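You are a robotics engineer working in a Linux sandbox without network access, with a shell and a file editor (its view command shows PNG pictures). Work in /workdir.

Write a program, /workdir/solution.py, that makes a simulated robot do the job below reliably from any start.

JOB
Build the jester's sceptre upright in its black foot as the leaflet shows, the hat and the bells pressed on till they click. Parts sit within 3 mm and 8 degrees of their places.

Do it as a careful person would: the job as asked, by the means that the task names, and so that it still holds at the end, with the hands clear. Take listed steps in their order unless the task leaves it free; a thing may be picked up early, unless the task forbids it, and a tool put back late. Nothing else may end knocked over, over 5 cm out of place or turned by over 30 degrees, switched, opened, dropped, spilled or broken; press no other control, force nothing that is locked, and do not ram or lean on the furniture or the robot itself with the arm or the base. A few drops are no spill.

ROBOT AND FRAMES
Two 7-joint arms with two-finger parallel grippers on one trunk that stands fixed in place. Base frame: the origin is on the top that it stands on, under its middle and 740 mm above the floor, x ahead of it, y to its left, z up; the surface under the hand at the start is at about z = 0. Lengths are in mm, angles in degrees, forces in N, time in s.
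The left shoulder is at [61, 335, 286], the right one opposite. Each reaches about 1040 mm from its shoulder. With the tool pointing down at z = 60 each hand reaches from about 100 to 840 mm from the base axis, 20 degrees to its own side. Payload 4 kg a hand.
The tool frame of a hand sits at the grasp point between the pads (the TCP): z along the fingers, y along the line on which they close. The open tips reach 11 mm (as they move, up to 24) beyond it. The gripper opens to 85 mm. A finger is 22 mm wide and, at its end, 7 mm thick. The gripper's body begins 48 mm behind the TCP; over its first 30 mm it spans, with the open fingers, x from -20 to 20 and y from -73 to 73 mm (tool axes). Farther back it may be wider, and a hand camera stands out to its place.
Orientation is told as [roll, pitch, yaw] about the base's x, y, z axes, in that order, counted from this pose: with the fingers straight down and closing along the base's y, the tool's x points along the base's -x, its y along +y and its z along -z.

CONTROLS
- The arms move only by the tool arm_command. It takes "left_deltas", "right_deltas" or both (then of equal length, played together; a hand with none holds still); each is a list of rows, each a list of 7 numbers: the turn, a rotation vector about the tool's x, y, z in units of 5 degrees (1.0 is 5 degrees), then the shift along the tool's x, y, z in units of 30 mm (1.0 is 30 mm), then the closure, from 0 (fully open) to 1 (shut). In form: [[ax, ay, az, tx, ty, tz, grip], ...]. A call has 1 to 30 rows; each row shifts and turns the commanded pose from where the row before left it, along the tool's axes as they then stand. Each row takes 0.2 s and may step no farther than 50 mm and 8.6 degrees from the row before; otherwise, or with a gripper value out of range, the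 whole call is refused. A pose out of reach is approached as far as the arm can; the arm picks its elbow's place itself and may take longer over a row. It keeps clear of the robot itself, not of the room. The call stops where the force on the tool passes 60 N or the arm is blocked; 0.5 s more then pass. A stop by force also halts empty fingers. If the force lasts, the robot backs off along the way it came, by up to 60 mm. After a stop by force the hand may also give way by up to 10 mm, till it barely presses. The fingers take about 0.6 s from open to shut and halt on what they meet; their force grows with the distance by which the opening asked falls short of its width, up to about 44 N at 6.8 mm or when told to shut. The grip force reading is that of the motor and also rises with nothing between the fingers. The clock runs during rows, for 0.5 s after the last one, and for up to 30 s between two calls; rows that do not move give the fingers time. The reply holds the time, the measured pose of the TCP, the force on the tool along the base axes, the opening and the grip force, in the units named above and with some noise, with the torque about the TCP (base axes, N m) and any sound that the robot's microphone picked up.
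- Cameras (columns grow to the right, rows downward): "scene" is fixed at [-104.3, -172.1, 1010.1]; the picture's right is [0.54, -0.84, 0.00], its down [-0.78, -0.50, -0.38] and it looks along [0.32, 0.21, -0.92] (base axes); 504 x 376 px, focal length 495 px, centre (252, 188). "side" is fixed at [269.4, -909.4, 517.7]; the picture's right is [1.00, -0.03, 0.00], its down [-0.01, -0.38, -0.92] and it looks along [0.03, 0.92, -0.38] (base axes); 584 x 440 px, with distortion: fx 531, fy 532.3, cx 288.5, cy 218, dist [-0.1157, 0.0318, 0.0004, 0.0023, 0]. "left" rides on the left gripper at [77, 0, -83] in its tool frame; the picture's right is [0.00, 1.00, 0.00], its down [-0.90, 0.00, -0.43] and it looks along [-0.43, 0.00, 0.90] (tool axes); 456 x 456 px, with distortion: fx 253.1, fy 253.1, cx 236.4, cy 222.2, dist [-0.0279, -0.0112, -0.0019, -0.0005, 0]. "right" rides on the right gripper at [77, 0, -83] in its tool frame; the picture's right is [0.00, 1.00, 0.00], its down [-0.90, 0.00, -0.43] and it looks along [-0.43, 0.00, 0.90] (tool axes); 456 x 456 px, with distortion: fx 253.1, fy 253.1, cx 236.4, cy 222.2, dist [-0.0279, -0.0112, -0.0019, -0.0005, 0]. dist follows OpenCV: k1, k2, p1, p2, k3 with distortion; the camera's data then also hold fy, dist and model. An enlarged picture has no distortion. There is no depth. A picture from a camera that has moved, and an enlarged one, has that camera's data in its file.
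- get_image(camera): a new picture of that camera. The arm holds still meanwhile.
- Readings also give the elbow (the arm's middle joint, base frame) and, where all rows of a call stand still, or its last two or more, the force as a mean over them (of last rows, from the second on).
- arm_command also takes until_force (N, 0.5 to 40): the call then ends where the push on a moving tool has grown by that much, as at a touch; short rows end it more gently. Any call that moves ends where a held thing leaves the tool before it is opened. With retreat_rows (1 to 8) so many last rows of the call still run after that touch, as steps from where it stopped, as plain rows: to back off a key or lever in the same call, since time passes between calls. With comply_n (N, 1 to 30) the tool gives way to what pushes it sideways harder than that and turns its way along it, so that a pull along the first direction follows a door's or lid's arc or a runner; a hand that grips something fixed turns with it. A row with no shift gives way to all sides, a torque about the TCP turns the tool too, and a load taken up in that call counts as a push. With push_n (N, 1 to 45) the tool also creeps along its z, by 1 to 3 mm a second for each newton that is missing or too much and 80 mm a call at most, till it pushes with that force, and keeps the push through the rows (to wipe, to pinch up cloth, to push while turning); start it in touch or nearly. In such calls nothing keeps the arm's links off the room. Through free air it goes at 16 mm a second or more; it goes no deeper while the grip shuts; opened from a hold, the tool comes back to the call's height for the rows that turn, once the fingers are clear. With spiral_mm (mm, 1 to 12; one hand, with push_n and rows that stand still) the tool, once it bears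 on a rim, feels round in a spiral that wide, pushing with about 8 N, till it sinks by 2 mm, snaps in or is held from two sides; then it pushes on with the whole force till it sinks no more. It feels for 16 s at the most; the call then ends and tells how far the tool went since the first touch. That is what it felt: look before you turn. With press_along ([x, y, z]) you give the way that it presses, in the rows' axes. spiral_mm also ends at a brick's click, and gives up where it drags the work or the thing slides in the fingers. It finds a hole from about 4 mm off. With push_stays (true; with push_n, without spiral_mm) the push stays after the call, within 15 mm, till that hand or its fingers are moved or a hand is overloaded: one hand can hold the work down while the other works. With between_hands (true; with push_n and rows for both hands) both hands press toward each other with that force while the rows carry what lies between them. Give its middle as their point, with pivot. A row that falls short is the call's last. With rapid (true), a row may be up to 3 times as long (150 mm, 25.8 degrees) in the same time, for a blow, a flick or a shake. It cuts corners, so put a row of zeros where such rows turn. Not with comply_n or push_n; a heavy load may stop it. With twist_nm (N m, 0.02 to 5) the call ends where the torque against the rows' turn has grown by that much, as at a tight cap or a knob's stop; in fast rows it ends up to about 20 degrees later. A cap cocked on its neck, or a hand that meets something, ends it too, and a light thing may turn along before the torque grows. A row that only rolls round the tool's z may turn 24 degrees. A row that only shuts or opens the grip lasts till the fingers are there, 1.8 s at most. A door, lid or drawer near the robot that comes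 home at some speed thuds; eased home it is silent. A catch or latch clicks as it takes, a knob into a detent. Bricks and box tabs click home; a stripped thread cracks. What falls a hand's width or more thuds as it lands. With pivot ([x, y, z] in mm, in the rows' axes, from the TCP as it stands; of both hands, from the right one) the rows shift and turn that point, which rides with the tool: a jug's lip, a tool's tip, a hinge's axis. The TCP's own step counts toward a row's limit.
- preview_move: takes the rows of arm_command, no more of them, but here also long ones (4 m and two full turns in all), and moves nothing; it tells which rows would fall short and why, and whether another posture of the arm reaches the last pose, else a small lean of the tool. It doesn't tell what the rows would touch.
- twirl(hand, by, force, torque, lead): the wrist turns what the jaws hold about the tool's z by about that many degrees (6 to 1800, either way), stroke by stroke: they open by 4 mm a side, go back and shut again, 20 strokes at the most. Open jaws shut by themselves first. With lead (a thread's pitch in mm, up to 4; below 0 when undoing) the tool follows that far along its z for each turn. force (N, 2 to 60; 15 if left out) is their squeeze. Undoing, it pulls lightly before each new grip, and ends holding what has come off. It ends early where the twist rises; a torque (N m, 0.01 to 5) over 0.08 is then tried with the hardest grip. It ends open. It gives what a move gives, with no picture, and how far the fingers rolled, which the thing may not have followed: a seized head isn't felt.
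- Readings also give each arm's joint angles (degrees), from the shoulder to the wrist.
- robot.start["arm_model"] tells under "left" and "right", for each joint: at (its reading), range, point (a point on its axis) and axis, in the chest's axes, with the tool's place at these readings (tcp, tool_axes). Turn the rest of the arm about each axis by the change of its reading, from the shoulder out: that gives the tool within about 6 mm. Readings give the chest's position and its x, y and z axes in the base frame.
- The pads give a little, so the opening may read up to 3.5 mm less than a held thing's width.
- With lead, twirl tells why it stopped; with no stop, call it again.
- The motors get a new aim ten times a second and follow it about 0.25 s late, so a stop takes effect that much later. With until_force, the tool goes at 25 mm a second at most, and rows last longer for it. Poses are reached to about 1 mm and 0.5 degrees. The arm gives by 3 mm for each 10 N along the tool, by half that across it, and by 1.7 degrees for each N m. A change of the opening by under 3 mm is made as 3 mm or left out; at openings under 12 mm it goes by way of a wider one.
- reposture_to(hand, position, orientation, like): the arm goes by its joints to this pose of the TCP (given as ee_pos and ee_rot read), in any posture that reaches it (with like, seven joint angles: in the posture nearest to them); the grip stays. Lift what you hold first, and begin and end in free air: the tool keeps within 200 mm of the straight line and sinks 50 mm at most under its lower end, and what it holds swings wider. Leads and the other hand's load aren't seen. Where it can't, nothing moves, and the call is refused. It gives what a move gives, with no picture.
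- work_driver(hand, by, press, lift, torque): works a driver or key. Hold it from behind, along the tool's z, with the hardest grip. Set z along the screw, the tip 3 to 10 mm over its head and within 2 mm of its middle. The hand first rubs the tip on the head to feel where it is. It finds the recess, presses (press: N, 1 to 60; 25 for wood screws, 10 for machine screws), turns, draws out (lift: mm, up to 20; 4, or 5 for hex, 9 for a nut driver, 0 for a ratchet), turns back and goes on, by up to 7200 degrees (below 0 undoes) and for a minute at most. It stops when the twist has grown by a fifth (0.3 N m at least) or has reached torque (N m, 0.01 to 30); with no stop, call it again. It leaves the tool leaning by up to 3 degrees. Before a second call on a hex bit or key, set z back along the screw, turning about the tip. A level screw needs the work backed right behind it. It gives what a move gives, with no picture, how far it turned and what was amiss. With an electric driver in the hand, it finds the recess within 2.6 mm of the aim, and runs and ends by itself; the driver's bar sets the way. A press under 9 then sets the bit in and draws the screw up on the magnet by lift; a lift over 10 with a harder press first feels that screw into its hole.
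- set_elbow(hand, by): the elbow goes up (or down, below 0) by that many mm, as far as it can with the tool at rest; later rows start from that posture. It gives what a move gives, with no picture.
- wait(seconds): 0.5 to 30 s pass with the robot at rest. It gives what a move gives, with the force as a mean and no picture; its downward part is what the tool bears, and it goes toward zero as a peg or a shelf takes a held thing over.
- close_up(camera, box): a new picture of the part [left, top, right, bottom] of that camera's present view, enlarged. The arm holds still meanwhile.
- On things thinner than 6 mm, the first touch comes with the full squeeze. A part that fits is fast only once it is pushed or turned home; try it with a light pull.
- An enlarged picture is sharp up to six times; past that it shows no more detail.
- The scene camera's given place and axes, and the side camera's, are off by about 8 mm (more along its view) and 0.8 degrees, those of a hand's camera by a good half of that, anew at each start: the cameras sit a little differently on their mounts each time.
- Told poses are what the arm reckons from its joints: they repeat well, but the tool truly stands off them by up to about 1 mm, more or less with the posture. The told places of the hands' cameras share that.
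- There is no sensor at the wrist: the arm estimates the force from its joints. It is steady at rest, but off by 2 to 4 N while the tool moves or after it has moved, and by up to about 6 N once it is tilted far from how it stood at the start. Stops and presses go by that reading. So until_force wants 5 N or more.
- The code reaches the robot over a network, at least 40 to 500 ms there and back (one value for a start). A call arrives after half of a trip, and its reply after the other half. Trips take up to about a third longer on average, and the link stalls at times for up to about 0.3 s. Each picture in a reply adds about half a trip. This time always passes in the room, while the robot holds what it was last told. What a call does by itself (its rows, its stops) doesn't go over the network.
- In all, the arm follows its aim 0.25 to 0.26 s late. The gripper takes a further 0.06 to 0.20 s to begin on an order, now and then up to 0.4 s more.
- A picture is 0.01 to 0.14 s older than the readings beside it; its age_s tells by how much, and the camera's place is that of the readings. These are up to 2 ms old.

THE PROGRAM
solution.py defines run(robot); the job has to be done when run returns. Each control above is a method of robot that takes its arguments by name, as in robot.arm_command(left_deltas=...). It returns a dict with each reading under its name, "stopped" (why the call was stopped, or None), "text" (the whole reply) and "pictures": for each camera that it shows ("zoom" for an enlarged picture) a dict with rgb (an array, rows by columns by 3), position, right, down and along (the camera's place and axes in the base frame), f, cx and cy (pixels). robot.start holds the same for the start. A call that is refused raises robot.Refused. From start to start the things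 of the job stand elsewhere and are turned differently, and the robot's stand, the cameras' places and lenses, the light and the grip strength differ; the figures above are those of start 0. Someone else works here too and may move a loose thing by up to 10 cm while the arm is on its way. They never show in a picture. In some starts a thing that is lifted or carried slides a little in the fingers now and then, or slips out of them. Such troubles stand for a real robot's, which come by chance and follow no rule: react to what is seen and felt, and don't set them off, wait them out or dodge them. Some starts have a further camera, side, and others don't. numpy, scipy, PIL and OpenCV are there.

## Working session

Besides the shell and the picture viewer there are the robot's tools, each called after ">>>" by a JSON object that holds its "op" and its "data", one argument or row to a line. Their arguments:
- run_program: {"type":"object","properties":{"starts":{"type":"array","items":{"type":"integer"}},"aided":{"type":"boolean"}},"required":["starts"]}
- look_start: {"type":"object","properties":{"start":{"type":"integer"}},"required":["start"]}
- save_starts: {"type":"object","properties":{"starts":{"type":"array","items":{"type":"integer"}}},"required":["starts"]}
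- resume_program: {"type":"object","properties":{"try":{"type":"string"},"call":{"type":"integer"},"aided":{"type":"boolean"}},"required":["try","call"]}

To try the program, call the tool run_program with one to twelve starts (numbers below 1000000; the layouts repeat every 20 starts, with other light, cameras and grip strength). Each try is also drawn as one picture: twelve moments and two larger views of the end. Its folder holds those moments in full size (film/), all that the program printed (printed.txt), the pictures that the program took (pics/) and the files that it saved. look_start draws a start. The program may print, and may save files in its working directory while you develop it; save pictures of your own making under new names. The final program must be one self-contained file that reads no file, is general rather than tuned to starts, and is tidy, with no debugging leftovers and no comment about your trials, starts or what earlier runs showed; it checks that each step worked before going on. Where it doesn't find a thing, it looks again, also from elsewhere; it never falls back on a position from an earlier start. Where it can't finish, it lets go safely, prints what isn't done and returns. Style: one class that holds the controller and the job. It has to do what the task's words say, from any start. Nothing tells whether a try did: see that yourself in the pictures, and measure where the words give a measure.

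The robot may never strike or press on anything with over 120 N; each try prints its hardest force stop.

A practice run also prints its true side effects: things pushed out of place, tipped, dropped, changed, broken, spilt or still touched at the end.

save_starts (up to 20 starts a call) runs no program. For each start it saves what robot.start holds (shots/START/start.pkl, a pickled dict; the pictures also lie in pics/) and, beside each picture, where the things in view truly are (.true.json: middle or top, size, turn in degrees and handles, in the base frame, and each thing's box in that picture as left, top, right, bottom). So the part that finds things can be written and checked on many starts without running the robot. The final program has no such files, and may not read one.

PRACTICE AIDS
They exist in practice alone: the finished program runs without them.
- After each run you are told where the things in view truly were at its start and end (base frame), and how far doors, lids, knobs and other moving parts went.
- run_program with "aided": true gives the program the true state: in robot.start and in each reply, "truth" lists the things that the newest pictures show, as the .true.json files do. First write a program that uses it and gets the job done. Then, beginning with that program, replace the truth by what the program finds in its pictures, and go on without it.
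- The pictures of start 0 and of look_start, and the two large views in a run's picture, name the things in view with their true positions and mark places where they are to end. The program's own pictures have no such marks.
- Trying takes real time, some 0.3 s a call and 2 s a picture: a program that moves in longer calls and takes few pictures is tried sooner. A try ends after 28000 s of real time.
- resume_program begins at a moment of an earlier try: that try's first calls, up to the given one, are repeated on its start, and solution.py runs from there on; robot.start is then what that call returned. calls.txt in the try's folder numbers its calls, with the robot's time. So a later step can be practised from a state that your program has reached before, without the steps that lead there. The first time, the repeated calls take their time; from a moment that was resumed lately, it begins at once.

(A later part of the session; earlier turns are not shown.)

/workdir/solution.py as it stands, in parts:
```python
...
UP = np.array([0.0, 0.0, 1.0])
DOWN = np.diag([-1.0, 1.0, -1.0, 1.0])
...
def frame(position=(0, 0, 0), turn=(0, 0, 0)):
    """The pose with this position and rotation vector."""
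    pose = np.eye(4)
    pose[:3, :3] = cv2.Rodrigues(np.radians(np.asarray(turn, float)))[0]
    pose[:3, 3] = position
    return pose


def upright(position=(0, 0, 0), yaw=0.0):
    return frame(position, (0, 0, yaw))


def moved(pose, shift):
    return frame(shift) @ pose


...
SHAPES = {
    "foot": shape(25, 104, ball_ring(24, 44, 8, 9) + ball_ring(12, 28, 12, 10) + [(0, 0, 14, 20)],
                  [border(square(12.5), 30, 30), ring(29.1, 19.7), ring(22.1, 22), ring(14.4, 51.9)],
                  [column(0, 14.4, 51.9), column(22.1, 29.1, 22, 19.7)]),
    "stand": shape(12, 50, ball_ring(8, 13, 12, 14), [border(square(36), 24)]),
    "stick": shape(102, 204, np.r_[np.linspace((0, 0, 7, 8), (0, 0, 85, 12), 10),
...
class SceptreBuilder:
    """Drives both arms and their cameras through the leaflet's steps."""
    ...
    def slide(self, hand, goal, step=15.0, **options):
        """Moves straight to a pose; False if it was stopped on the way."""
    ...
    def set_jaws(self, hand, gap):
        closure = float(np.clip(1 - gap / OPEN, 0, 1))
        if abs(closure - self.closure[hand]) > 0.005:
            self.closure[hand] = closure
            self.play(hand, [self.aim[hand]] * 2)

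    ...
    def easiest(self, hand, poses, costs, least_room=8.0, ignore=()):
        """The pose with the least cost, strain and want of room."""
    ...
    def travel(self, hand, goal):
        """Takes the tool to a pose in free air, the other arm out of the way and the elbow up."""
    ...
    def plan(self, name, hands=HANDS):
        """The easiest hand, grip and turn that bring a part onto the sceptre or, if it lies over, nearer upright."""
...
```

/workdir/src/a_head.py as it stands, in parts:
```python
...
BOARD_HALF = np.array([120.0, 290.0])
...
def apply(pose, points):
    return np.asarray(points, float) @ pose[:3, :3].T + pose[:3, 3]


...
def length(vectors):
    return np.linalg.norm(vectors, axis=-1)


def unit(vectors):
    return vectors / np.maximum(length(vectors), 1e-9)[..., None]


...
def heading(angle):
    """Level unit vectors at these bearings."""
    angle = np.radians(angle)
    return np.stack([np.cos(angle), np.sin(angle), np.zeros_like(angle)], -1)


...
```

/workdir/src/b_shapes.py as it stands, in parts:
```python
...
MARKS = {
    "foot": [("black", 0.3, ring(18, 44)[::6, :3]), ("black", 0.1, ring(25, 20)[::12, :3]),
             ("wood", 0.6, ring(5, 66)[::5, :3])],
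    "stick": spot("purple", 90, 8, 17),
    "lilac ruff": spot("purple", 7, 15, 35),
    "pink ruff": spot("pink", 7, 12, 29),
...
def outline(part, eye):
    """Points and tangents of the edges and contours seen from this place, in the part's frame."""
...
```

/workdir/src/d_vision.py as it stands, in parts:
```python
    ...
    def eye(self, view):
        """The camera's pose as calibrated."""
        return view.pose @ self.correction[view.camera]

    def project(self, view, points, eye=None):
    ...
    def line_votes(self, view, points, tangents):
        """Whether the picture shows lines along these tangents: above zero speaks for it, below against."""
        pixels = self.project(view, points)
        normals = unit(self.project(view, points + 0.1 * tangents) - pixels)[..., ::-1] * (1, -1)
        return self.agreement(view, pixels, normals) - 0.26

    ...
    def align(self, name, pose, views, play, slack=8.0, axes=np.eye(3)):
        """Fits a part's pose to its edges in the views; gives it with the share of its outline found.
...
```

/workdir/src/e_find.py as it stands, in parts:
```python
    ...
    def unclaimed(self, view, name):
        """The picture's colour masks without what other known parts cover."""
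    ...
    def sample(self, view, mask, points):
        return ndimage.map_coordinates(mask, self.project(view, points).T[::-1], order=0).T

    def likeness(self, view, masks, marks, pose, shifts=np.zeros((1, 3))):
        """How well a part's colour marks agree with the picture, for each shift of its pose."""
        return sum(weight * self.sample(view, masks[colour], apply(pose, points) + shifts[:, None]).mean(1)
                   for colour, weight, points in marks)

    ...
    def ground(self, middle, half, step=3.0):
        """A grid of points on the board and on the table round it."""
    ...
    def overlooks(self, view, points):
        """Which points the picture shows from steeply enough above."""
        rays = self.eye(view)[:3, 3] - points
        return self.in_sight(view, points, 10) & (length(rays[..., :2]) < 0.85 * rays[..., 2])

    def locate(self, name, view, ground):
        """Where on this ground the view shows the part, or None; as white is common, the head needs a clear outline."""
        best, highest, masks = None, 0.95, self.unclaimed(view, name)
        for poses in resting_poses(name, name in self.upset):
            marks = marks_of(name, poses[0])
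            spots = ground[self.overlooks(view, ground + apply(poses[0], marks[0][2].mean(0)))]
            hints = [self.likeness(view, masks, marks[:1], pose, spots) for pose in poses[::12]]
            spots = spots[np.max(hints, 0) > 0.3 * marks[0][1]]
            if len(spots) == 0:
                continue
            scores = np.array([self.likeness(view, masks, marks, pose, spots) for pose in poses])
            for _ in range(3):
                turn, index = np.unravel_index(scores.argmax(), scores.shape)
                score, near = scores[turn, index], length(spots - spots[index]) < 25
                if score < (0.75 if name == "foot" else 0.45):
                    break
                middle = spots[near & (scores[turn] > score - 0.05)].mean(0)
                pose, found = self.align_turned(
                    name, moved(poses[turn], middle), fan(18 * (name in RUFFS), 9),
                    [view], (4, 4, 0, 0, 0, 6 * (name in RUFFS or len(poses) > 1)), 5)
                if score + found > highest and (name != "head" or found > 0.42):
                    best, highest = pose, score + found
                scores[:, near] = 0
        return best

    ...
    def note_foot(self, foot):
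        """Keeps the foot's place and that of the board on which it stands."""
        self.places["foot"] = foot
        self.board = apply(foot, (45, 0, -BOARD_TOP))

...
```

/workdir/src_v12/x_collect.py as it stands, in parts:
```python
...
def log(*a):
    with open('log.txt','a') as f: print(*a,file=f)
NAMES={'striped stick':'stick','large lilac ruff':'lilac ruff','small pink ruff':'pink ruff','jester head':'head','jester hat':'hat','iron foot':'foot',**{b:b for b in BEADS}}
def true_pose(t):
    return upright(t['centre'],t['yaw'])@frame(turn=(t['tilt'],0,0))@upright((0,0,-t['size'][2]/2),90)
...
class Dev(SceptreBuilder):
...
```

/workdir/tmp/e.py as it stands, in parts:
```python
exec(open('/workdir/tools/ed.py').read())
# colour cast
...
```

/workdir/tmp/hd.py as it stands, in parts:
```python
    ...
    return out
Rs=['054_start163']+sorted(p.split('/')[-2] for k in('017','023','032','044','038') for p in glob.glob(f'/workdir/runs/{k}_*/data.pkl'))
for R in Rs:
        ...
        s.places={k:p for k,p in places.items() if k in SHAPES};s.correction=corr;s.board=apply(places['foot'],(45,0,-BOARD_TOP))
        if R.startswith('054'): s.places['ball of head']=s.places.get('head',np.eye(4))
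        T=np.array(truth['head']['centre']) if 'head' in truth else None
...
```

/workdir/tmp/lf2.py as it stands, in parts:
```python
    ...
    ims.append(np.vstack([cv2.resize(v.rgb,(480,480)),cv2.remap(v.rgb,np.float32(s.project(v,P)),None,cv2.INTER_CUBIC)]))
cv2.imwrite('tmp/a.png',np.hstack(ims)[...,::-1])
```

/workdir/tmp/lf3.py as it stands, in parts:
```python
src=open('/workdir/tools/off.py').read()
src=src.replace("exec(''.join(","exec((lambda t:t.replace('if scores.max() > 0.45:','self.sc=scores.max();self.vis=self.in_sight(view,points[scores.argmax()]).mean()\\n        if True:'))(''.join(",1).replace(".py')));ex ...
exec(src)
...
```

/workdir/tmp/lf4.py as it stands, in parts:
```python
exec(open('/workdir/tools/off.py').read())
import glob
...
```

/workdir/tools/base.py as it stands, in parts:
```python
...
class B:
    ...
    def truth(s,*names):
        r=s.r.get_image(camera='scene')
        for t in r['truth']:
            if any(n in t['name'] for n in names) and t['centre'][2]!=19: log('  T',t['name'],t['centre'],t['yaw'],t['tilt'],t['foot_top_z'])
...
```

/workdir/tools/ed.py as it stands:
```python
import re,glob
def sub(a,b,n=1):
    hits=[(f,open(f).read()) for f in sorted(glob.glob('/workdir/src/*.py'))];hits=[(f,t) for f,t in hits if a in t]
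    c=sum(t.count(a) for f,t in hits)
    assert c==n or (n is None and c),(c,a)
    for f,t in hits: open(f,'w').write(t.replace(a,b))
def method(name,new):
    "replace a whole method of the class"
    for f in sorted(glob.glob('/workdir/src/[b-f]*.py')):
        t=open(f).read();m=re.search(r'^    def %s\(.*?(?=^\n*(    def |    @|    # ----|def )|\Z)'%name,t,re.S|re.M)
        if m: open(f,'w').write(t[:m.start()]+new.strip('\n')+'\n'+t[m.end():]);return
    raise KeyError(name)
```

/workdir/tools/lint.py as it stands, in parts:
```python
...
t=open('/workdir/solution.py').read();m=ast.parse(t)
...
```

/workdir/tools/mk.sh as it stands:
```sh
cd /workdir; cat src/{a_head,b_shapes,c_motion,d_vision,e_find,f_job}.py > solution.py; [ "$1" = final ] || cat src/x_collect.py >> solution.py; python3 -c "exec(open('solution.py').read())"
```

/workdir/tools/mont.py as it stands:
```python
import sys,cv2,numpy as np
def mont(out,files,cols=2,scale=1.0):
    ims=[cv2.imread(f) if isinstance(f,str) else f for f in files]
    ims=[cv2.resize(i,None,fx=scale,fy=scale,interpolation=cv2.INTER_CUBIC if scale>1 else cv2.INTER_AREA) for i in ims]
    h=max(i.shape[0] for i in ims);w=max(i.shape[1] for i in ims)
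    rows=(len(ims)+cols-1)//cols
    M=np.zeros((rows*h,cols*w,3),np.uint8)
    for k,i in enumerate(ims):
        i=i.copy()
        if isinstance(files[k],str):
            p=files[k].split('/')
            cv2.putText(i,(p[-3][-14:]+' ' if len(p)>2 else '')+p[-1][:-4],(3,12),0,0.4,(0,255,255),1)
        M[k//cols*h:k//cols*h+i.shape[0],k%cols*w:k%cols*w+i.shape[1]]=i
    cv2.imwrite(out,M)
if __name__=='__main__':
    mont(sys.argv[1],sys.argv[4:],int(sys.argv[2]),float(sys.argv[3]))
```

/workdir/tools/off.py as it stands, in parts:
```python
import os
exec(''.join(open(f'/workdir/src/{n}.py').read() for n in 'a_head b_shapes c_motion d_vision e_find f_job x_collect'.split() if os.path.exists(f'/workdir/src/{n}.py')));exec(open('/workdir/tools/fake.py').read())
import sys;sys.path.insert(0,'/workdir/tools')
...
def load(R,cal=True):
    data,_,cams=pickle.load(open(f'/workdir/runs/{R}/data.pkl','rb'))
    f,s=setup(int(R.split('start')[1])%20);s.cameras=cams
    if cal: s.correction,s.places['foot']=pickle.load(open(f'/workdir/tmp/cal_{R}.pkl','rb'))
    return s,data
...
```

```bash
cd /workdir; cat > tmp/side.py <<'E'

_grip=Dev.grip
NAMES['sceptre leaflet']='leaflet'
def grip(s,name,plan):
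    _grip(s,name,plan)
    if not hasattr(s,'rr'):
        s.rr=np.random.default_rng(int(abs(s.correction['left'].sum())*1e6));s.drops={'head','bell 2'};s.l0=s.leaflet
    if name in s.drops:
        s.drops.remove(name);h=plan.hand;t=s.robot.truth['leaflet']
        L=upright((*t['centre'][:2],0),t['yaw']+90)@frame((-96.5,0,0));m=L[1,3]-s.board[1]
        sk=L[0,1]/L[1,1];e=L[0,3]-s.board[0]-sk*m
        x,y=((172,m+294) if m<0 else (160,m-250)) if name=='head' else (e-9,0)
        s.leaflet=SimpleNamespace(edge=e+5,skew=sk,left=m+215,right=m-215)
        p=s.board+(x,y,100)
        s.travel(h,s.easiest(h,[upright(p,a)@DOWN for a in range(0,360,15)],np.arange(24)>0,2))
        s.slide(h,moved(s.aim[h],-59*UP),4,until_force=6)
        log('FAIL (practice drop)',name,round(x),round(y),'edge',round(e+sk*y));s.set_jaws(h,SHAPES[name].width+5)
        s.slide(h,moved(s.aim[h],70*UP));s.set_jaws(h,0)
        s.leaflet=s.l0
Dev.grip=grip
def find_leaflet(s,h):
    SceptreBuilder.find_leaflet(s,h);log('  leaflet',s.leaflet)
Dev.find_leaflet=find_leaflet
E
bash tools/mk.sh final; python3 tools/lint.py; awk 'length>120' solution.py
bash tools/mk.sh; cat tmp/side.py >> solution.py; python3 -c "exec(open('solution.py').read())"
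```

```text
undefined attrs set() unused {'__init__', 'build'}
unused globals set()
mount undefined {'trouble'} unused set()
persist undefined {'trouble'} unused set()
```

>>> {"op": "run_program", "data": {
  "starts": [191,113,118],
  "aided": true
}}

```text
start 191: the program ran to its end; ended at 1616 s after 1169 calls; force stops 0; side effects: none; picture: runs/059_start191/film.png
truly, at the start (base frame, mm): striped stick middle [368.0, -285.0, 117.0], turned -90.0 degrees; green bead middle [259.0, 117.0, 19.0], turned 14.0 degrees; yellow bead middle [210.0, 83.0, 19.0], turned -88.0 degrees; red bead middle [291.0, 67.0, 19.0], turned -90.0 degrees; large lilac ruff middle [358.0, 40.0, 23.0], turned -90.0 degrees; small pink ruff middle [348.0, 130.0, 23.0], turned -90.0 degrees; jester head middle [359.0, -38.0, 30.0], turned 52.0 degrees; jester hat middle [338.0, -185.0, 36.0], turned -90.0 degrees; gold bell middle [281.0, -215.0, 19.0], turned -118.0 degrees; gold bell middle [221.0, -210.0, 19.0], turned -59.0 degrees; gold bell middle [262.0, -149.0, 19.0], turned -28.0 degrees; sceptre leaflet middle [566.0, -159.0, 133.0], turned -87.0 degrees; sceptre work board middle [293.0, -70.0, 18.0], turned -90.0 degrees; iron foot middle [248.0, -70.0, 26.0], turned -90.0 degrees; teal painting t-shirt middle [520.0, -564.0, 36.0], its own corners (two of the hem, then the upper outer ends) [[599.0, -560.0, 5.0], [527.0, -568.0, 5.0], [471.0, -466.0, 5.0], [575.0, -641.0, 5.0]], the middle of its top edge [436.0, -541.0, 9.0], 20% lying open
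truly, at the end (base frame, mm): striped stick middle [248.0, -70.0, 123.0], turned -90.0 degrees; green bead middle [248.0, -70.0, 119.0], turned 5.0 degrees; yellow bead middle [248.0, -70.0, 134.0], turned -85.0 degrees; red bead middle [248.0, -70.0, 150.0], turned -70.0 degrees; large lilac ruff middle [248.0, -70.0, 162.0], turned -89.0 degrees; small pink ruff middle [248.0, -70.0, 169.0], turned -90.0 degrees; jester head middle [464.0, 132.0, 19.0], turned -97.0 degrees; jester hat middle [338.0, -185.0, 36.0], turned -90.0 degrees; gold bell middle [281.0, -215.0, 19.0], turned -118.0 degrees; gold bell middle [221.0, -210.0, 19.0], turned -59.0 degrees; gold bell middle [262.0, -149.0, 19.0], turned -28.0 degrees; folded teal t-shirt middle [263.0, -605.0, 31.0], turned -89.0 degrees; folded teal t-shirt middle [273.0, -601.0, 10.0], turned -91.0 degrees; red tape gun middle [137.0, -836.0, 29.0], turned 10.0 degrees; teal painting t-shirt middle [520.0, -564.0, 36.0], its own corners (two of the hem, then the upper outer ends) [[599.0, -560.0, 5.0], [527.0, -568.0, 5.0], [471.0, -466.0, 5.0], [575.0, -641.0, 5.0]], the middle of its top edge [436.0, -541.0, 9.0], 20% lying open; shirt basket middle [523.0, -555.0, 45.0], turned 90.0 degrees
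truly, parts that move: brown carton left wall turns from 90 (shut) to 0 (open) degrees: 2 at the start, 2 to 2 on the way, 2 at the end; brown carton left top flap turns from 90 (shut) to 0 (open) degrees: 0 at the start, 0 to 0 on the way, 0 at the end
Trouble: the head slipped out of the fingers
Trouble: not found: head
Trouble: not found: head
Trouble: not found: head
Trouble: not found: head
Trouble: not found: head
Trouble: not found: head
Trouble: not found: head
Trouble: not found: head
Not done: head, hat, bell 1, bell 2, bell 3

start 113: the program ran to its end; ended at 1303 s after 860 calls; force stops 0; side effects: none; picture: runs/059_start113/film.png
truly, at the start (base frame, mm): striped stick middle [418.0, -285.0, 117.0], turned -90.0 degrees; green bead middle [281.0, 54.0, 19.0], turned -126.0 degrees; yellow bead middle [321.0, 111.0, 19.0], turned 155.0 degrees; red bead middle [341.0, 67.0, 19.0], turned -90.0 degrees; large lilac ruff middle [408.0, 40.0, 23.0], turned -90.0 degrees; small pink ruff middle [398.0, 130.0, 23.0], turned -90.0 degrees; jester head middle [432.0, -40.0, 30.0], turned 101.0 degrees; jester hat middle [350.0, -187.0, 23.0], turned -108.0 degrees; gold bell middle [330.0, -276.0, 19.0], turned 89.0 degrees; gold bell middle [279.0, -171.0, 19.0], turned -61.0 degrees; gold bell middle [273.0, -278.0, 19.0], turned 57.0 degrees; sceptre leaflet middle [606.0, -17.0, 133.0], turned -95.0 degrees; teal painting t-shirt middle [570.0, -564.0, 36.0], its own corners (two of the hem, then the upper outer ends) [[649.0, -559.0, 5.0], [577.0, -568.0, 5.0], [521.0, -466.0, 5.0], [625.0, -641.0, 5.0]], the middle of its top edge [486.0, -541.0, 9.0], 20% lying open; shirt basket middle [573.0, -555.0, 45.0], turned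 90.0 degrees; folded teal t-shirt middle [313.0, -605.0, 31.0], turned -89.0 degrees; sceptre work board middle [343.0, -70.0, 18.0], turned -90.0 degrees
truly, at the end (base frame, mm): striped stick middle [298.0, -70.0, 123.0], turned -90.0 degrees; green bead middle [298.0, -70.0, 119.0], turned -120.0 degrees; yellow bead middle [298.0, -70.0, 134.0], turned 149.0 degrees; red bead middle [298.0, -69.0, 150.0], turned -97.0 degrees; large lilac ruff middle [298.0, -70.0, 162.0], turned -90.0 degrees; small pink ruff middle [298.0, -69.0, 169.0], turned -90.0 degrees; jester head middle [298.0, -69.0, 191.0], turned -87.0 degrees; jester hat middle [298.0, -70.0, 236.0], turned -90.0 degrees; gold bell middle [298.0, -30.0, 258.0], turned -130.0 degrees; gold bell middle [298.0, -110.0, 258.0], turned -44.0 degrees; gold bell middle [298.0, -70.0, 263.0], turned 57.0 degrees; folded teal t-shirt middle [313.0, -605.0, 31.0], turned -89.0 degrees; folded teal t-shirt middle [323.0, -601.0, 10.0], turned -91.0 degrees; red tape gun middle [187.0, -836.0, 29.0], turned 10.0 degrees; teal painting t-shirt middle [570.0, -564.0, 36.0], its own corners (two of the hem, then the upper outer ends) [[649.0, -559.0, 5.0], [577.0, -568.0, 5.0], [521.0, -466.0, 5.0], [625.0, -641.0, 5.0]], the middle of its top edge [486.0, -541.0, 9.0], 20% lying open
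Trouble: the left hand has no room there
Trouble: the bell 2 slipped out of the fingers
Trouble: the left hand was stopped (stopped in row 5 (left hand): the held thing left the tool; the commanded pose is now the measured one)
Trouble: the bell 2 is not seen on the sceptre
The sceptre is built.

start 118: the program ran to its end; ended at 1541 s after 810 calls; force stops 0; side effects: none; picture: runs/059_start118/film.png
truly, at the start (base frame, mm): striped stick middle [418.0, -385.0, 117.0], turned -90.0 degrees; green bead middle [338.0, -292.0, 19.0], turned -66.0 degrees; yellow bead middle [312.0, 19.0, 19.0], turned 125.0 degrees; red bead middle [263.0, 5.0, 19.0], turned 24.0 degrees; large lilac ruff middle [408.0, -60.0, 23.0], turned -90.0 degrees; small pink ruff middle [398.0, 30.0, 23.0], turned -90.0 degrees; jester head middle [272.0, -270.0, 30.0], turned -81.0 degrees; jester hat middle [334.0, -378.0, 23.0], turned 112.0 degrees; gold bell middle [433.0, -283.0, 19.0], turned 74.0 degrees; gold bell middle [377.0, -115.0, 19.0], turned -41.0 degrees; gold bell middle [259.0, -371.0, 19.0], turned -171.0 degrees; teal painting t-shirt middle [570.0, -664.0, 36.0], its own corners (two of the hem, then the upper outer ends) [[649.0, -660.0, 5.0], [577.0, -668.0, 5.0], [521.0, -566.0, 5.0], [625.0, -741.0, 5.0]], the middle of its top edge [486.0, -641.0, 9.0], 20% lying open; shirt basket middle [573.0, -655.0, 45.0], turned 90.0 degrees; folded teal t-shirt middle [313.0, -705.0, 31.0], turned -89.0 degrees; folded teal t-shirt middle [323.0, -701.0, 10.0], turned -91.0 degrees; sceptre leaflet middle [621.0, -233.0, 133.0], turned -89.0 degrees
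truly, at the end (base frame, mm): striped stick middle [298.0, -170.0, 123.0], turned -90.0 degrees; green bead middle [297.0, -170.0, 119.0], turned -73.0 degrees; yellow bead middle [298.0, -170.0, 134.0], turned 120.0 degrees; red bead middle [298.0, -170.0, 150.0], turned 23.0 degrees; large lilac ruff middle [298.0, -170.0, 162.0], turned -89.0 degrees; small pink ruff middle [298.0, -170.0, 169.0], turned -90.0 degrees; jester head middle [515.0, 60.0, 19.0], turned -173.0 degrees; jester hat middle [334.0, -379.0, 23.0], turned 112.0 degrees; gold bell middle [433.0, -283.0, 19.0], turned 74.0 degrees; gold bell middle [377.0, -115.0, 19.0], turned -41.0 degrees; gold bell middle [259.0, -371.0, 19.0], turned -171.0 degrees; folded teal t-shirt middle [313.0, -705.0, 31.0], turned -89.0 degrees; folded teal t-shirt middle [323.0, -701.0, 10.0], turned -91.0 degrees; teal painting t-shirt middle [570.0, -664.0, 36.0], its own corners (two of the hem, then the upper outer ends) [[649.0, -660.0, 5.0], [577.0, -668.0, 5.0], [521.0, -566.0, 5.0], [625.0, -741.0, 5.0]], the middle of its top edge [486.0, -641.0, 9.0], 20% lying open; shirt basket middle [573.0, -655.0, 45.0], turned 90.0 degrees; red tape gun middle [187.0, -936.0, 29.0], turned 10.0 degrees
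Trouble: the head slipped out of the fingers
Trouble: not found: head
Trouble: not found: head
Trouble: not found: head
Trouble: not found: head
Trouble: not found: head
Trouble: not found: head
Trouble: not found: head
Trouble: not found: head
Not done: head, hat, bell 1, bell 2, bell 3
```

```bash
cd /workdir; export OMP_NUM_THREADS=1 OPENBLAS_NUM_THREADS=1; cat > tmp/hd2.py <<'E'
exec(open('/workdir/tools/off.py').read())
rows=[]
for R in ('059_start191','059_start118'):
    s,data=load(R,False);ims=[]
    for i,(stage,held,v,truth,places,corr,gr) in enumerate(data[:130]):
        if stage!='survey' or 'head' not in truth or truth['head']['centre'][2]>25: continue
        s.places=dict(places);s.correction=corr;s.note_foot(places['foot']);P=true_pose(truth['head'])
        if not s.overlooks(v,apply(P,19*UP)): continue
        m=s.unclaimed(v,'head');sc=[s.likeness(v,m,[k],P)[0] for k in MARKS['head']]
        print(R,i,np.round(sc,2),round(s.align('head',upright(P[:3,3]),[v],(4,4,0,0,0,0),5)[1],2),round(s.align('ball of head',P,[v],(4,4,0,0,0,0),5)[1],2))
        c=s.project(v,apply(P,19*UP));cut=lambda a:cv2.resize(cv2.getRectSubPix(a,(120,120),tuple(map(float,c))),(200,200))
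        ims.append(np.vstack([cut(v.rgb),cut(np.uint8(np.dstack([m['white'],m['white'],m['white']|m['purple']]))*255)]))
        if len(ims)==6: break
    rows.append(np.hstack(ims))
cv2.imwrite('tmp/a.png',np.vstack(rows)[...,::-1])
E
python3 tmp/hd2.py; grep -h -m2 leaflet runs/059_start{191,118}/log.txt
```

```text
059_start191 76 [ 1.   -0.67] 0.78 0.88
059_start191 78 [ 1.   -0.92] 0.69 0.89
059_start191 84 [ 1. -1.] 0.73 0.96
059_start191 94 [ 1.   -0.75] 0.8 0.87
059_start191 96 [ 1.   -0.92] 0.67 0.87
059_start191 102 [ 1. -1.] 0.76 1.0
059_start118 72 [ 0.92 -0.67] 0.48 0.84
059_start118 74 [ 1.   -0.92] 0.62 0.95
059_start118 80 [ 1. -1.] 0.66 0.95
059_start118 89 [ 1.   -0.83] 0.76 0.89
059_start118 97 [ 1. -1.] 0.67 0.95
059_start118 107 [ 1.   -0.83] 0.69 0.78
  leaflet namespace(edge=np.float64(169.0), skew=np.float64(-0.05999999999999994), left=np.float64(131.0), right=np.float64(-325.0))
  leaflet namespace(edge=np.float64(169.0), skew=np.float64(-0.05499999999999994), left=np.float64(133.0), right=np.float64(-323.0))
  leaflet namespace(edge=np.float64(176.0), skew=np.float64(-0.014999999999999902), left=np.float64(165.0), right=np.float64(-291.0))
  leaflet namespace(edge=np.float64(179.0), skew=np.float64(-0.014999999999999902), left=np.float64(161.0), right=np.float64(-295.0))
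```

View /workdir/tmp/a.png

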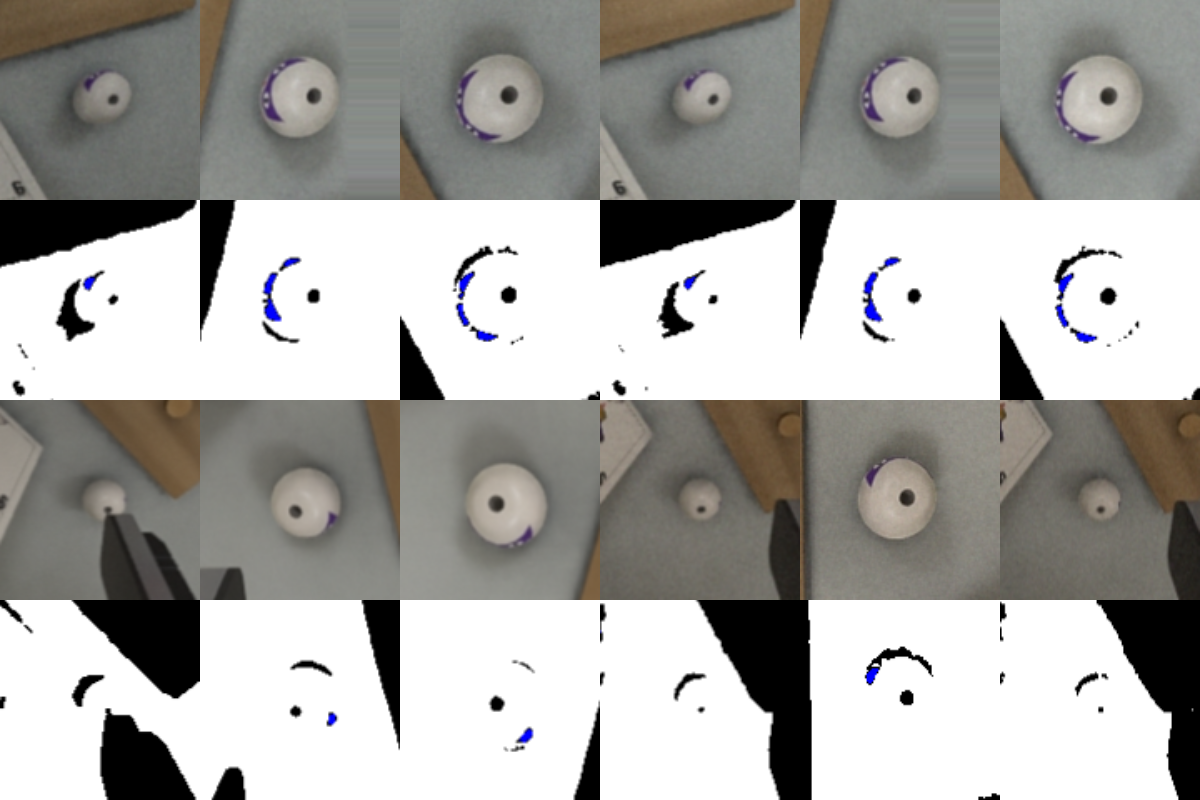

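```bash
cd /workdir; export OMP_NUM_THREADS=1 OPENBLAS_NUM_THREADS=1; python3 - <<'E'
exec(open('tools/ed.py').read())
sub('''    def locate(self, name, view, ground):
''','''    def locate_fallen_head(self, view, ground):
        """The head is hardly whiter than the table, so once fallen it is sought by its round outline."""
        middles = ground + SHAPES["head"].middle + UP
        middles, masks = middles[self.overlooks(view, middles)], self.unclaimed(view, "head")
        sights = unit(self.eye(view)[:3, 3] - middles)[:, None]
        spokes = unit(np.cross(sights, heading(np.arange(0, 360, 15))))
        pale = self.sample(view, masks["white"] | masks["purple"], middles[:, None] + 11 * spokes).mean(1) > 0.5
        if not pale.any():
            return None
        rims, tangents = middles[:, None] + 21.85 * spokes, np.cross(sights, spokes)
        votes = np.concatenate([self.line_votes(view, rims[batch], tangents[batch]).mean(1)
                                for batch in np.array_split(np.flatnonzero(pale), pale.sum() // 10000 + 1)])
        start = upright(middles[pale][votes.argmax()] - SHAPES["head"].middle)
        pose, found = self.align("ball of head", start, [view], (3, 3, 1, 0, 0, 0), 3)
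        return pose if votes.max() > 0.3 and found > 0.6 else None

    def locate(self, name, view, ground):
''')
sub('''        best, highest, masks = None, 0.95,''','''        if name == "head" and name in self.upset:
            return self.locate_fallen_head(view, ground)
        best, highest, masks = None, 0.95,''')
E
cat > tmp/hd3.py <<'E'
src=open('/workdir/tools/off.py').read()
src=src.replace("exec(''.join(","exec((lambda t:t.replace('return pose if votes.max() > 0.3 and found > 0.6 else None','return pose,votes.max(),found'))(''.join(",1).replace(".py')));exec(open('/workdir/tools/fake.py')",".py'))));exec(open('/workdir/tools/fake.py')",1)
exec(src)
import glob
Rs=sorted(p.split('/')[-2] for k in sys.argv[1:] for p in glob.glob(f'/workdir/runs/{k}_*/data.pkl'))
for R in Rs:
    s,data=load(R,False);n=0
    t=[t for t in s.robot.truth if 'leaflet' in t['name']][0];L=upright((*t['centre'][:2],0),t['yaw']+90)@frame((-96.5,0,0))
    for i,(stage,held,v,truth,places,corr,gr) in enumerate(data):
        if i<12 or 'head' not in truth or not(stage=='survey' or stage=='examine' and v.lens.any() and truth['head']['tilt']>20): continue
        n+=1
        if n>40: break
        s.places={k:p for k,p in places.items() if k in SHAPES};s.correction=corr;s.note_foot(places['foot'])
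        m=L[1,3]-s.board[1];sk=L[0,1]/L[1,1];s.leaflet=SimpleNamespace(edge=L[0,3]-s.board[0]-sk*m,skew=sk,left=m+228,right=m-228)
        T=np.array(truth['head']['centre']);r=s.locate_fallen_head(v,s.ground(s.board,BOARD_HALF+(260,430)))
        vis=T[2]<40 and s.overlooks(v,T+25*heading(np.arange(0,360,45))).all()
        if r is None: print(R,i,'none',vis);continue
        ok=length((r[0][:3,3]-T)[:2])<8
        print('TRUE' if ok else 'high' if T[2]>40 else 'false',f'{r[1]:.2f} {r[2]:.2f}','vis' if vis else '-',R,i,r[0][:3,3].round(),truth['head']['tilt'])
E
(timeout 550 python3 tmp/hd3.py 059 017 023 054 > tmp/h1.txt 2>&1 &  timeout 550 python3 tmp/hd3.py 032 038 044 > tmp/h2.txt 2>&1; wait); cat tmp/h1.txt tmp/h2.txt > tmp/h.txt
grep -c ^TRUE tmp/h.txt; grep "^TRUE.*vis" tmp/h.txt | sort -k2 -n | head -6; echo; grep "^TRUE.*vis" tmp/h.txt | sort -k3 -n | head -4; echo tilted; grep ^TRUE tmp/h.txt | awk '$NF>20'; echo table; grep "^TRUE.*059" tmp/h.txt | awk '{print $2"/"$3}' | xargs; echo false; grep -c ^false tmp/h.txt; grep ^false tmp/h.txt | sort -k2 -nr | head -6; grep -c "^false.*vis" tmp/h.txt; grep -A6 Traceback tmp/h.txt; grep "none True" tmp/h.txt
```

```text
107
TRUE 0.43 0.73 vis 059_start118 107 [515.  60.   1.] 0
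TRUE 0.44 0.85 vis 059_start191 76 [461. 133.   1.] 0
TRUE 0.44 0.87 vis 059_start118 89 [514.  60.   1.] 0
TRUE 0.45 0.82 vis 059_start191 112 [461. 133.   1.] 0
TRUE 0.45 0.85 vis 059_start191 129 [461. 131.   1.] 0
TRUE 0.45 0.85 vis 059_start191 94 [461. 133.   1.] 0

TRUE 0.43 0.73 vis 059_start118 107 [515.  60.   1.] 0
TRUE 0.55 0.78 vis 032_start103 84 [ 300. -134.   12.] 84
TRUE 0.45 0.82 vis 059_start191 112 [461. 133.   1.] 0
TRUE 0.44 0.85 vis 059_start191 76 [461. 133.   1.] 0
tilted
TRUE 0.52 1.00 vis 017_start1 54 [ 484. -298.    1.] 39
TRUE 0.48 0.97 - 017_start2 54 [490. -38.   1.] 180
TRUE 0.06 0.58 - 017_start6 38 [339.  49.  12.] 96
TRUE 0.60 0.84 - 017_start6 42 [340.  51.  12.] 96
TRUE 0.58 0.99 vis 017_start6 53 [338.  51.  12.] 96
TRUE 0.55 0.78 vis 032_start103 84 [ 300. -134.   12.] 84
TRUE 0.50 0.85 vis 032_start103 85 [ 300. -133.   12.] 84
table
0.59/0.98 0.55/0.99 0.17/0.77 0.53/0.96 0.52/0.95 0.44/0.87 0.51/0.95 0.43/0.73 0.52/0.96 0.61/1.00 0.44/0.85 0.52/0.87 0.49/0.98 0.45/0.85 0.51/0.86 0.49/1.00 0.45/0.82 0.53/0.87 0.51/0.99 0.45/0.85
false
81
false 0.15 0.48 - 059_start118 81 [506.  68.   1.] 0
false 0.09 0.39 - 059_start118 94 [479. -60.   1.] 0
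false 0.09 0.31 - 038_start109 17 [ 482. -137.    1.] 0
false 0.08 0.42 - 059_start118 112 [480. -62.   1.] 0
false 0.08 0.34 - 017_start6 46 [153. 312.   1.] 96
false 0.06 0.37 - 038_start111 12 [ 436. -106.    1.] 0
0
```

```bash
cd /workdir; bash tools/mk.sh final; python3 tools/lint.py; awk 'length>120' solution.py
bash tools/mk.sh; cat tmp/side.py >> solution.py; python3 -c "exec(open('solution.py').read())"
```

```text
undefined attrs set() unused {'build', '__init__'}
unused globals set()
mount undefined {'trouble'} unused set()
persist undefined {'trouble'} unused set()
```

>>> {"op": "run_program", "data": {
  "starts": [191,118],
  "aided": true
}}

```text
start 191: the program ran to its end; ended at 1364 s after 930 calls; force stops 0; side effects: none; picture: runs/060_start191/film.png
truly, at the start (base frame, mm): striped stick middle [368.0, -285.0, 117.0], turned -90.0 degrees; green bead middle [259.0, 117.0, 19.0], turned 14.0 degrees; yellow bead middle [210.0, 83.0, 19.0], turned -88.0 degrees; red bead middle [291.0, 67.0, 19.0], turned -90.0 degrees; large lilac ruff middle [358.0, 40.0, 23.0], turned -90.0 degrees; small pink ruff middle [348.0, 130.0, 23.0], turned -90.0 degrees; jester head middle [359.0, -38.0, 30.0], turned 52.0 degrees; jester hat middle [338.0, -185.0, 36.0], turned -90.0 degrees; gold bell middle [281.0, -215.0, 19.0], turned -118.0 degrees; gold bell middle [221.0, -210.0, 19.0], turned -59.0 degrees; gold bell middle [262.0, -149.0, 19.0], turned -28.0 degrees; sceptre leaflet middle [566.0, -159.0, 133.0], turned -87.0 degrees; sceptre work board middle [293.0, -70.0, 18.0], turned -90.0 degrees; iron foot middle [248.0, -70.0, 26.0], turned -90.0 degrees; teal painting t-shirt middle [520.0, -564.0, 36.0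], its own corners (two of the hem, then the upper outer ends) [[599.0, -560.0, 5.0], [527.0, -568.0, 5.0], [471.0, -466.0, 5.0], [575.0, -641.0, 5.0]], the middle of its top edge [436.0, -541.0, 9.0], 20% lying open
truly, at the end (base frame, mm): striped stick middle [248.0, -70.0, 123.0], turned -90.0 degrees; green bead middle [248.0, -70.0, 119.0], turned 17.0 degrees; yellow bead middle [247.0, -70.0, 134.0], turned -107.0 degrees; red bead middle [247.0, -70.0, 150.0], turned -73.0 degrees; large lilac ruff middle [248.0, -69.0, 162.0], turned -91.0 degrees; small pink ruff middle [248.0, -69.0, 169.0], turned -90.0 degrees; jester head middle [248.0, -69.0, 191.0], turned -89.0 degrees; jester hat middle [248.0, -70.0, 236.0], turned -89.0 degrees; gold bell middle [247.0, -30.0, 258.0], turned -85.0 degrees; gold bell middle [248.0, -110.0, 258.0], turned -59.0 degrees; gold bell middle [248.0, -70.0, 263.0], turned -43.0 degrees; folded teal t-shirt middle [263.0, -605.0, 31.0], turned -89.0 degrees; folded teal t-shirt middle [273.0, -601.0, 10.0], turned -91.0 degrees; red tape gun middle [137.0, -836.0, 29.0], turned 10.0 degrees; teal painting t-shirt middle [520.0, -564.0, 36.0], its own corners (two of the hem, then the upper outer ends) [[599.0, -560.0, 5.0], [527.0, -568.0, 5.0], [471.0, -466.0, 5.0], [575.0, -641.0, 5.0]], the middle of its top edge [436.0, -541.0, 9.0], 20% lying open; shirt basket middle [523.0, -555.0, 45.0], turned 90.0 degrees
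Trouble: the fingers missed the green bead
Trouble: the head slipped out of the fingers
Trouble: the bell 2 slipped out of the fingers
Trouble: the right hand was stopped (stopped in row 6 (right hand): the held thing left the tool; the commanded pose is now the measured one)
The sceptre is built.

start 118: the program ran to its end; ended at 1261 s after 688 calls; force stops 0; side effects: none; picture: runs/060_start118/film.png
truly, at the start (base frame, mm): striped stick middle [418.0, -385.0, 117.0], turned -90.0 degrees; green bead middle [338.0, -292.0, 19.0], turned -66.0 degrees; yellow bead middle [312.0, 19.0, 19.0], turned 125.0 degrees; red bead middle [263.0, 5.0, 19.0], turned 24.0 degrees; large lilac ruff middle [408.0, -60.0, 23.0], turned -90.0 degrees; small pink ruff middle [398.0, 30.0, 23.0], turned -90.0 degrees; jester head middle [272.0, -270.0, 30.0], turned -81.0 degrees; jester hat middle [334.0, -378.0, 23.0], turned 112.0 degrees; gold bell middle [433.0, -283.0, 19.0], turned 74.0 degrees; gold bell middle [377.0, -115.0, 19.0], turned -41.0 degrees; gold bell middle [259.0, -371.0, 19.0], turned -171.0 degrees; teal painting t-shirt middle [570.0, -664.0, 36.0], its own corners (two of the hem, then the upper outer ends) [[649.0, -660.0, 5.0], [577.0, -668.0, 5.0], [521.0, -566.0, 5.0], [625.0, -741.0, 5.0]], the middle of its top edge [486.0, -641.0, 9.0], 20% lying open; shirt basket middle [573.0, -655.0, 45.0], turned 90.0 degrees; folded teal t-shirt middle [313.0, -705.0, 31.0], turned -89.0 degrees; folded teal t-shirt middle [323.0, -701.0, 10.0], turned -91.0 degrees; sceptre leaflet middle [621.0, -233.0, 133.0], turned -89.0 degrees
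truly, at the end (base frame, mm): striped stick middle [298.0, -170.0, 123.0], turned -90.0 degrees; green bead middle [297.0, -170.0, 119.0], turned -73.0 degrees; yellow bead middle [298.0, -170.0, 134.0], turned 125.0 degrees; red bead middle [298.0, -170.0, 150.0], turned 28.0 degrees; large lilac ruff middle [298.0, -170.0, 162.0], turned -89.0 degrees; small pink ruff middle [298.0, -170.0, 169.0], turned -90.0 degrees; jester head middle [298.0, -170.0, 191.0], turned -90.0 degrees; jester hat middle [298.0, -170.0, 236.0], turned -90.0 degrees; gold bell middle [298.0, -130.0, 258.0], turned 141.0 degrees; gold bell middle [298.0, -210.0, 258.0], turned 4.0 degrees; gold bell middle [298.0, -170.0, 263.0], turned -170.0 degrees; folded teal t-shirt middle [313.0, -705.0, 31.0], turned -89.0 degrees; folded teal t-shirt middle [323.0, -701.0, 10.0], turned -91.0 degrees; teal painting t-shirt middle [570.0, -664.0, 36.0], its own corners (two of the hem, then the upper outer ends) [[649.0, -660.0, 5.0], [577.0, -668.0, 5.0], [521.0, -566.0, 5.0], [625.0, -741.0, 5.0]], the middle of its top edge [486.0, -641.0, 9.0], 20% lying open; red tape gun middle [187.0, -936.0, 29.0], turned 10.0 degrees; shirt basket middle [573.0, -655.0, 45.0], turned 90.0 degrees
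Trouble: the head slipped out of the fingers
Trouble: the bell 2 slipped out of the fingers
Trouble: the fingers missed the bell 2
The sceptre is built.
```

```bash
cd /workdir && bash tools/mk.sh final && python3 tools/lint.py; awk 'length>120' solution.py; ls -d src_v13 2>/dev/null || cp -r src src_v13; cp solution.py solution_v13.py; wc solution.py; tail -30 solution.py; diff solution_v12.py solution.py | head -200
```

```text
undefined attrs set() unused {'build', '__init__'}
unused globals set()
mount undefined {'trouble'} unused set()
persist undefined {'trouble'} unused set()
 1674 10781 88490 solution.py
            self.park(hand)
        self.find_foot("right")
        self.survey("right", ["stick"])
        for hand in HANDS:
            self.calibrate(hand)
        self.survey("right", ORDER)

    def draw_back(self):
        if self.at_work:
            self.park(self.at_work)

    def set_down(self):
        """Lowers a part that cannot be carried anywhere until it touches what is below, and lets go."""
        held, start = self.held, self.aim[self.held.hand]
        self.slide(held.hand, moved(start, -start[2, 3] * UP), 3, until_force=6)
        self.let_go(self.tool(held.hand) @ held.grasp, 25)
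        self.slide(held.hand, start)

    def build(self):
        done = self.persist(self.get_ready) and all(self.persist(self.add, name) for name in ORDER)
        clear = self.persist(self.draw_back)
        if self.held:
            self.set_down()
            clear = self.persist(self.draw_back)
        left_over = [name for name in ORDER if name not in self.finished] + ["clearing the hands"] * (not clear)
        print("The sceptre is built." if done and clear else "Not done: " + ", ".join(left_over))


def run(robot):
    SceptreBuilder(robot).build()
37c37,38
< LEAFLET_LINE_HEIGHTS = (1.7, 8.3, 79.0, 152.5)
---
> LEAFLET_ROWS = (1.7, 8.3, 79.0, 152.5)
> LEAFLET_COLUMNS = (-211, -204, -102, 0, 102, 204, 211)
360,361c361
<         self.leaflet_edge = BOARD_HALF[0] + 20
<         self.leaflet_skew = 0.0
---
>         self.leaflet = SimpleNamespace(edge=BOARD_HALF[0] + 20, skew=0.0, left=BOARD_HALF[1], right=-np.inf)
550c550
<         Until the board is found, the hands keep high and near; until the leaflet is measured, it counts as close.
---
>         Until the board is found, the hands keep high and near; an unmeasured leaflet counts as close and wide.
555,556c555,556
<         ahead = self.leaflet_edge + self.leaflet_skew * y + LEAFLET_LEAN * z - x
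<         leaflet = np.maximum(0.83 * ahead, y - BOARD_HALF[1])
---
>         ahead = self.leaflet.edge + self.leaflet.skew * y + LEAFLET_LEAN * z - x
>         leaflet = np.max([0.83 * ahead, y - self.leaflet.left, self.leaflet.right - y], 0)
833a834,839
>     def line_votes(self, view, points, tangents):
>         """Whether the picture shows lines along these tangents: above zero speaks for it, below against."""
>         pixels = self.project(view, points)
>         normals = unit(self.project(view, points + 0.1 * tangents) - pixels)[..., ::-1] * (1, -1)
>         return self.agreement(view, pixels, normals) - 0.26
> 
1008a1015,1030
>     def locate_fallen_head(self, view, ground):
>         """The head is hardly whiter than the table, so once fallen it is sought by its round outline."""
>         middles = ground + SHAPES["head"].middle + UP
>         middles, masks = middles[self.overlooks(view, middles)], self.unclaimed(view, "head")
>         sights = unit(self.eye(view)[:3, 3] - middles)[:, None]
>         spokes = unit(np.cross(sights, heading(np.arange(0, 360, 15))))
>         pale = self.sample(view, masks["white"] | masks["purple"], middles[:, None] + 11 * spokes).mean(1) > 0.5
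>         if not pale.any():
>             return None
>         rims, tangents = middles[:, None] + 21.85 * spokes, np.cross(sights, spokes)
>         votes = np.concatenate([self.line_votes(view, rims[batch], tangents[batch]).mean(1)
>                                 for batch in np.array_split(np.flatnonzero(pale), pale.sum() // 10000 + 1)])
>         start = upright(middles[pale][votes.argmax()] - SHAPES["head"].middle)
>         pose, found = self.align("ball of head", start, [view], (3, 3, 1, 0, 0, 0), 3)
>         return pose if votes.max() > 0.3 and found > 0.6 else None
> 
1010a1033,1034
>         if name == "head" and name in self.upset:
>             return self.locate_fallen_head(view, ground)
1066c1090
<         """Measures by its level lines how far behind the board the leaflet stands, and how askew."""
---
>         """Measures by its ruled lines how far behind the board the leaflet stands, how askew, and where it ends."""
1069,1077c1093,1108
<         stances = np.array([*product(range(135, 225), np.arange(-0.12, 0.12, 0.005))])
<         y, z = np.transpose([*product(fan(150, 15), LEAFLET_LINE_HEIGHTS)])
<         x = stances[:, :1] + stances[:, 1:] * y + LEAFLET_LEAN * z
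<         points = self.board + np.stack(np.broadcast_arrays(x, y, z), -1)
<         pixels = self.project(view, points)
<         normals = unit(self.project(view, points + (0, 1, 0)) - pixels)[..., ::-1] * (1, -1)
<         scores = (self.agreement(view, pixels, normals) * self.in_sight(view, points)).mean(1)
<         if scores.max() > 0.33:
<             self.leaflet_edge, self.leaflet_skew = stances[scores.argmax()]
---
> 
>         def best(stances, across, heights, way):
>             stances = np.array([*product(*stances)])
>             edge, skew, middle = stances.T[..., None]
>             y, z = np.transpose([*product(across, heights)])
>             x = edge + skew * (middle + y) + LEAFLET_LEAN * z
>             points = self.board + np.stack(np.broadcast_arrays(x, middle + y - skew * LEAFLET_LEAN * z, z), -1)
>             scores = (self.line_votes(view, points, np.array(way)) * self.in_sight(view, points)).mean(1)
>             if scores.max() < 0.12:
>                 raise RuntimeError("the leaflet is not seen")
>             return stances[scores.argmax()]
> 
>         edge, skew, _ = best((range(135, 225), np.arange(-0.12, 0.12, 0.005), [0]),
>                              fan(150, 15), LEAFLET_ROWS, (0, 1, 0))
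>         *_, middle = best(([edge], [skew], fan(130, 1)), LEAFLET_COLUMNS, range(10, 150, 8), (LEAFLET_LEAN, 0, 1))
>         self.leaflet = SimpleNamespace(edge=edge, skew=skew, left=middle + 228, right=middle - 228)
1131,1132d1161
<             pixels = self.project(view, points)
<             normals = unit(self.project(view, points + 0.1 * tangents) - pixels)[..., ::-1] * (1, -1)
1134c1163
<             scores += ((self.agreement(view, pixels, normals) - 0.26) * facing).sum(1)
---
>             scores += (self.line_votes(view, points, tangents) * facing).sum(1)
```

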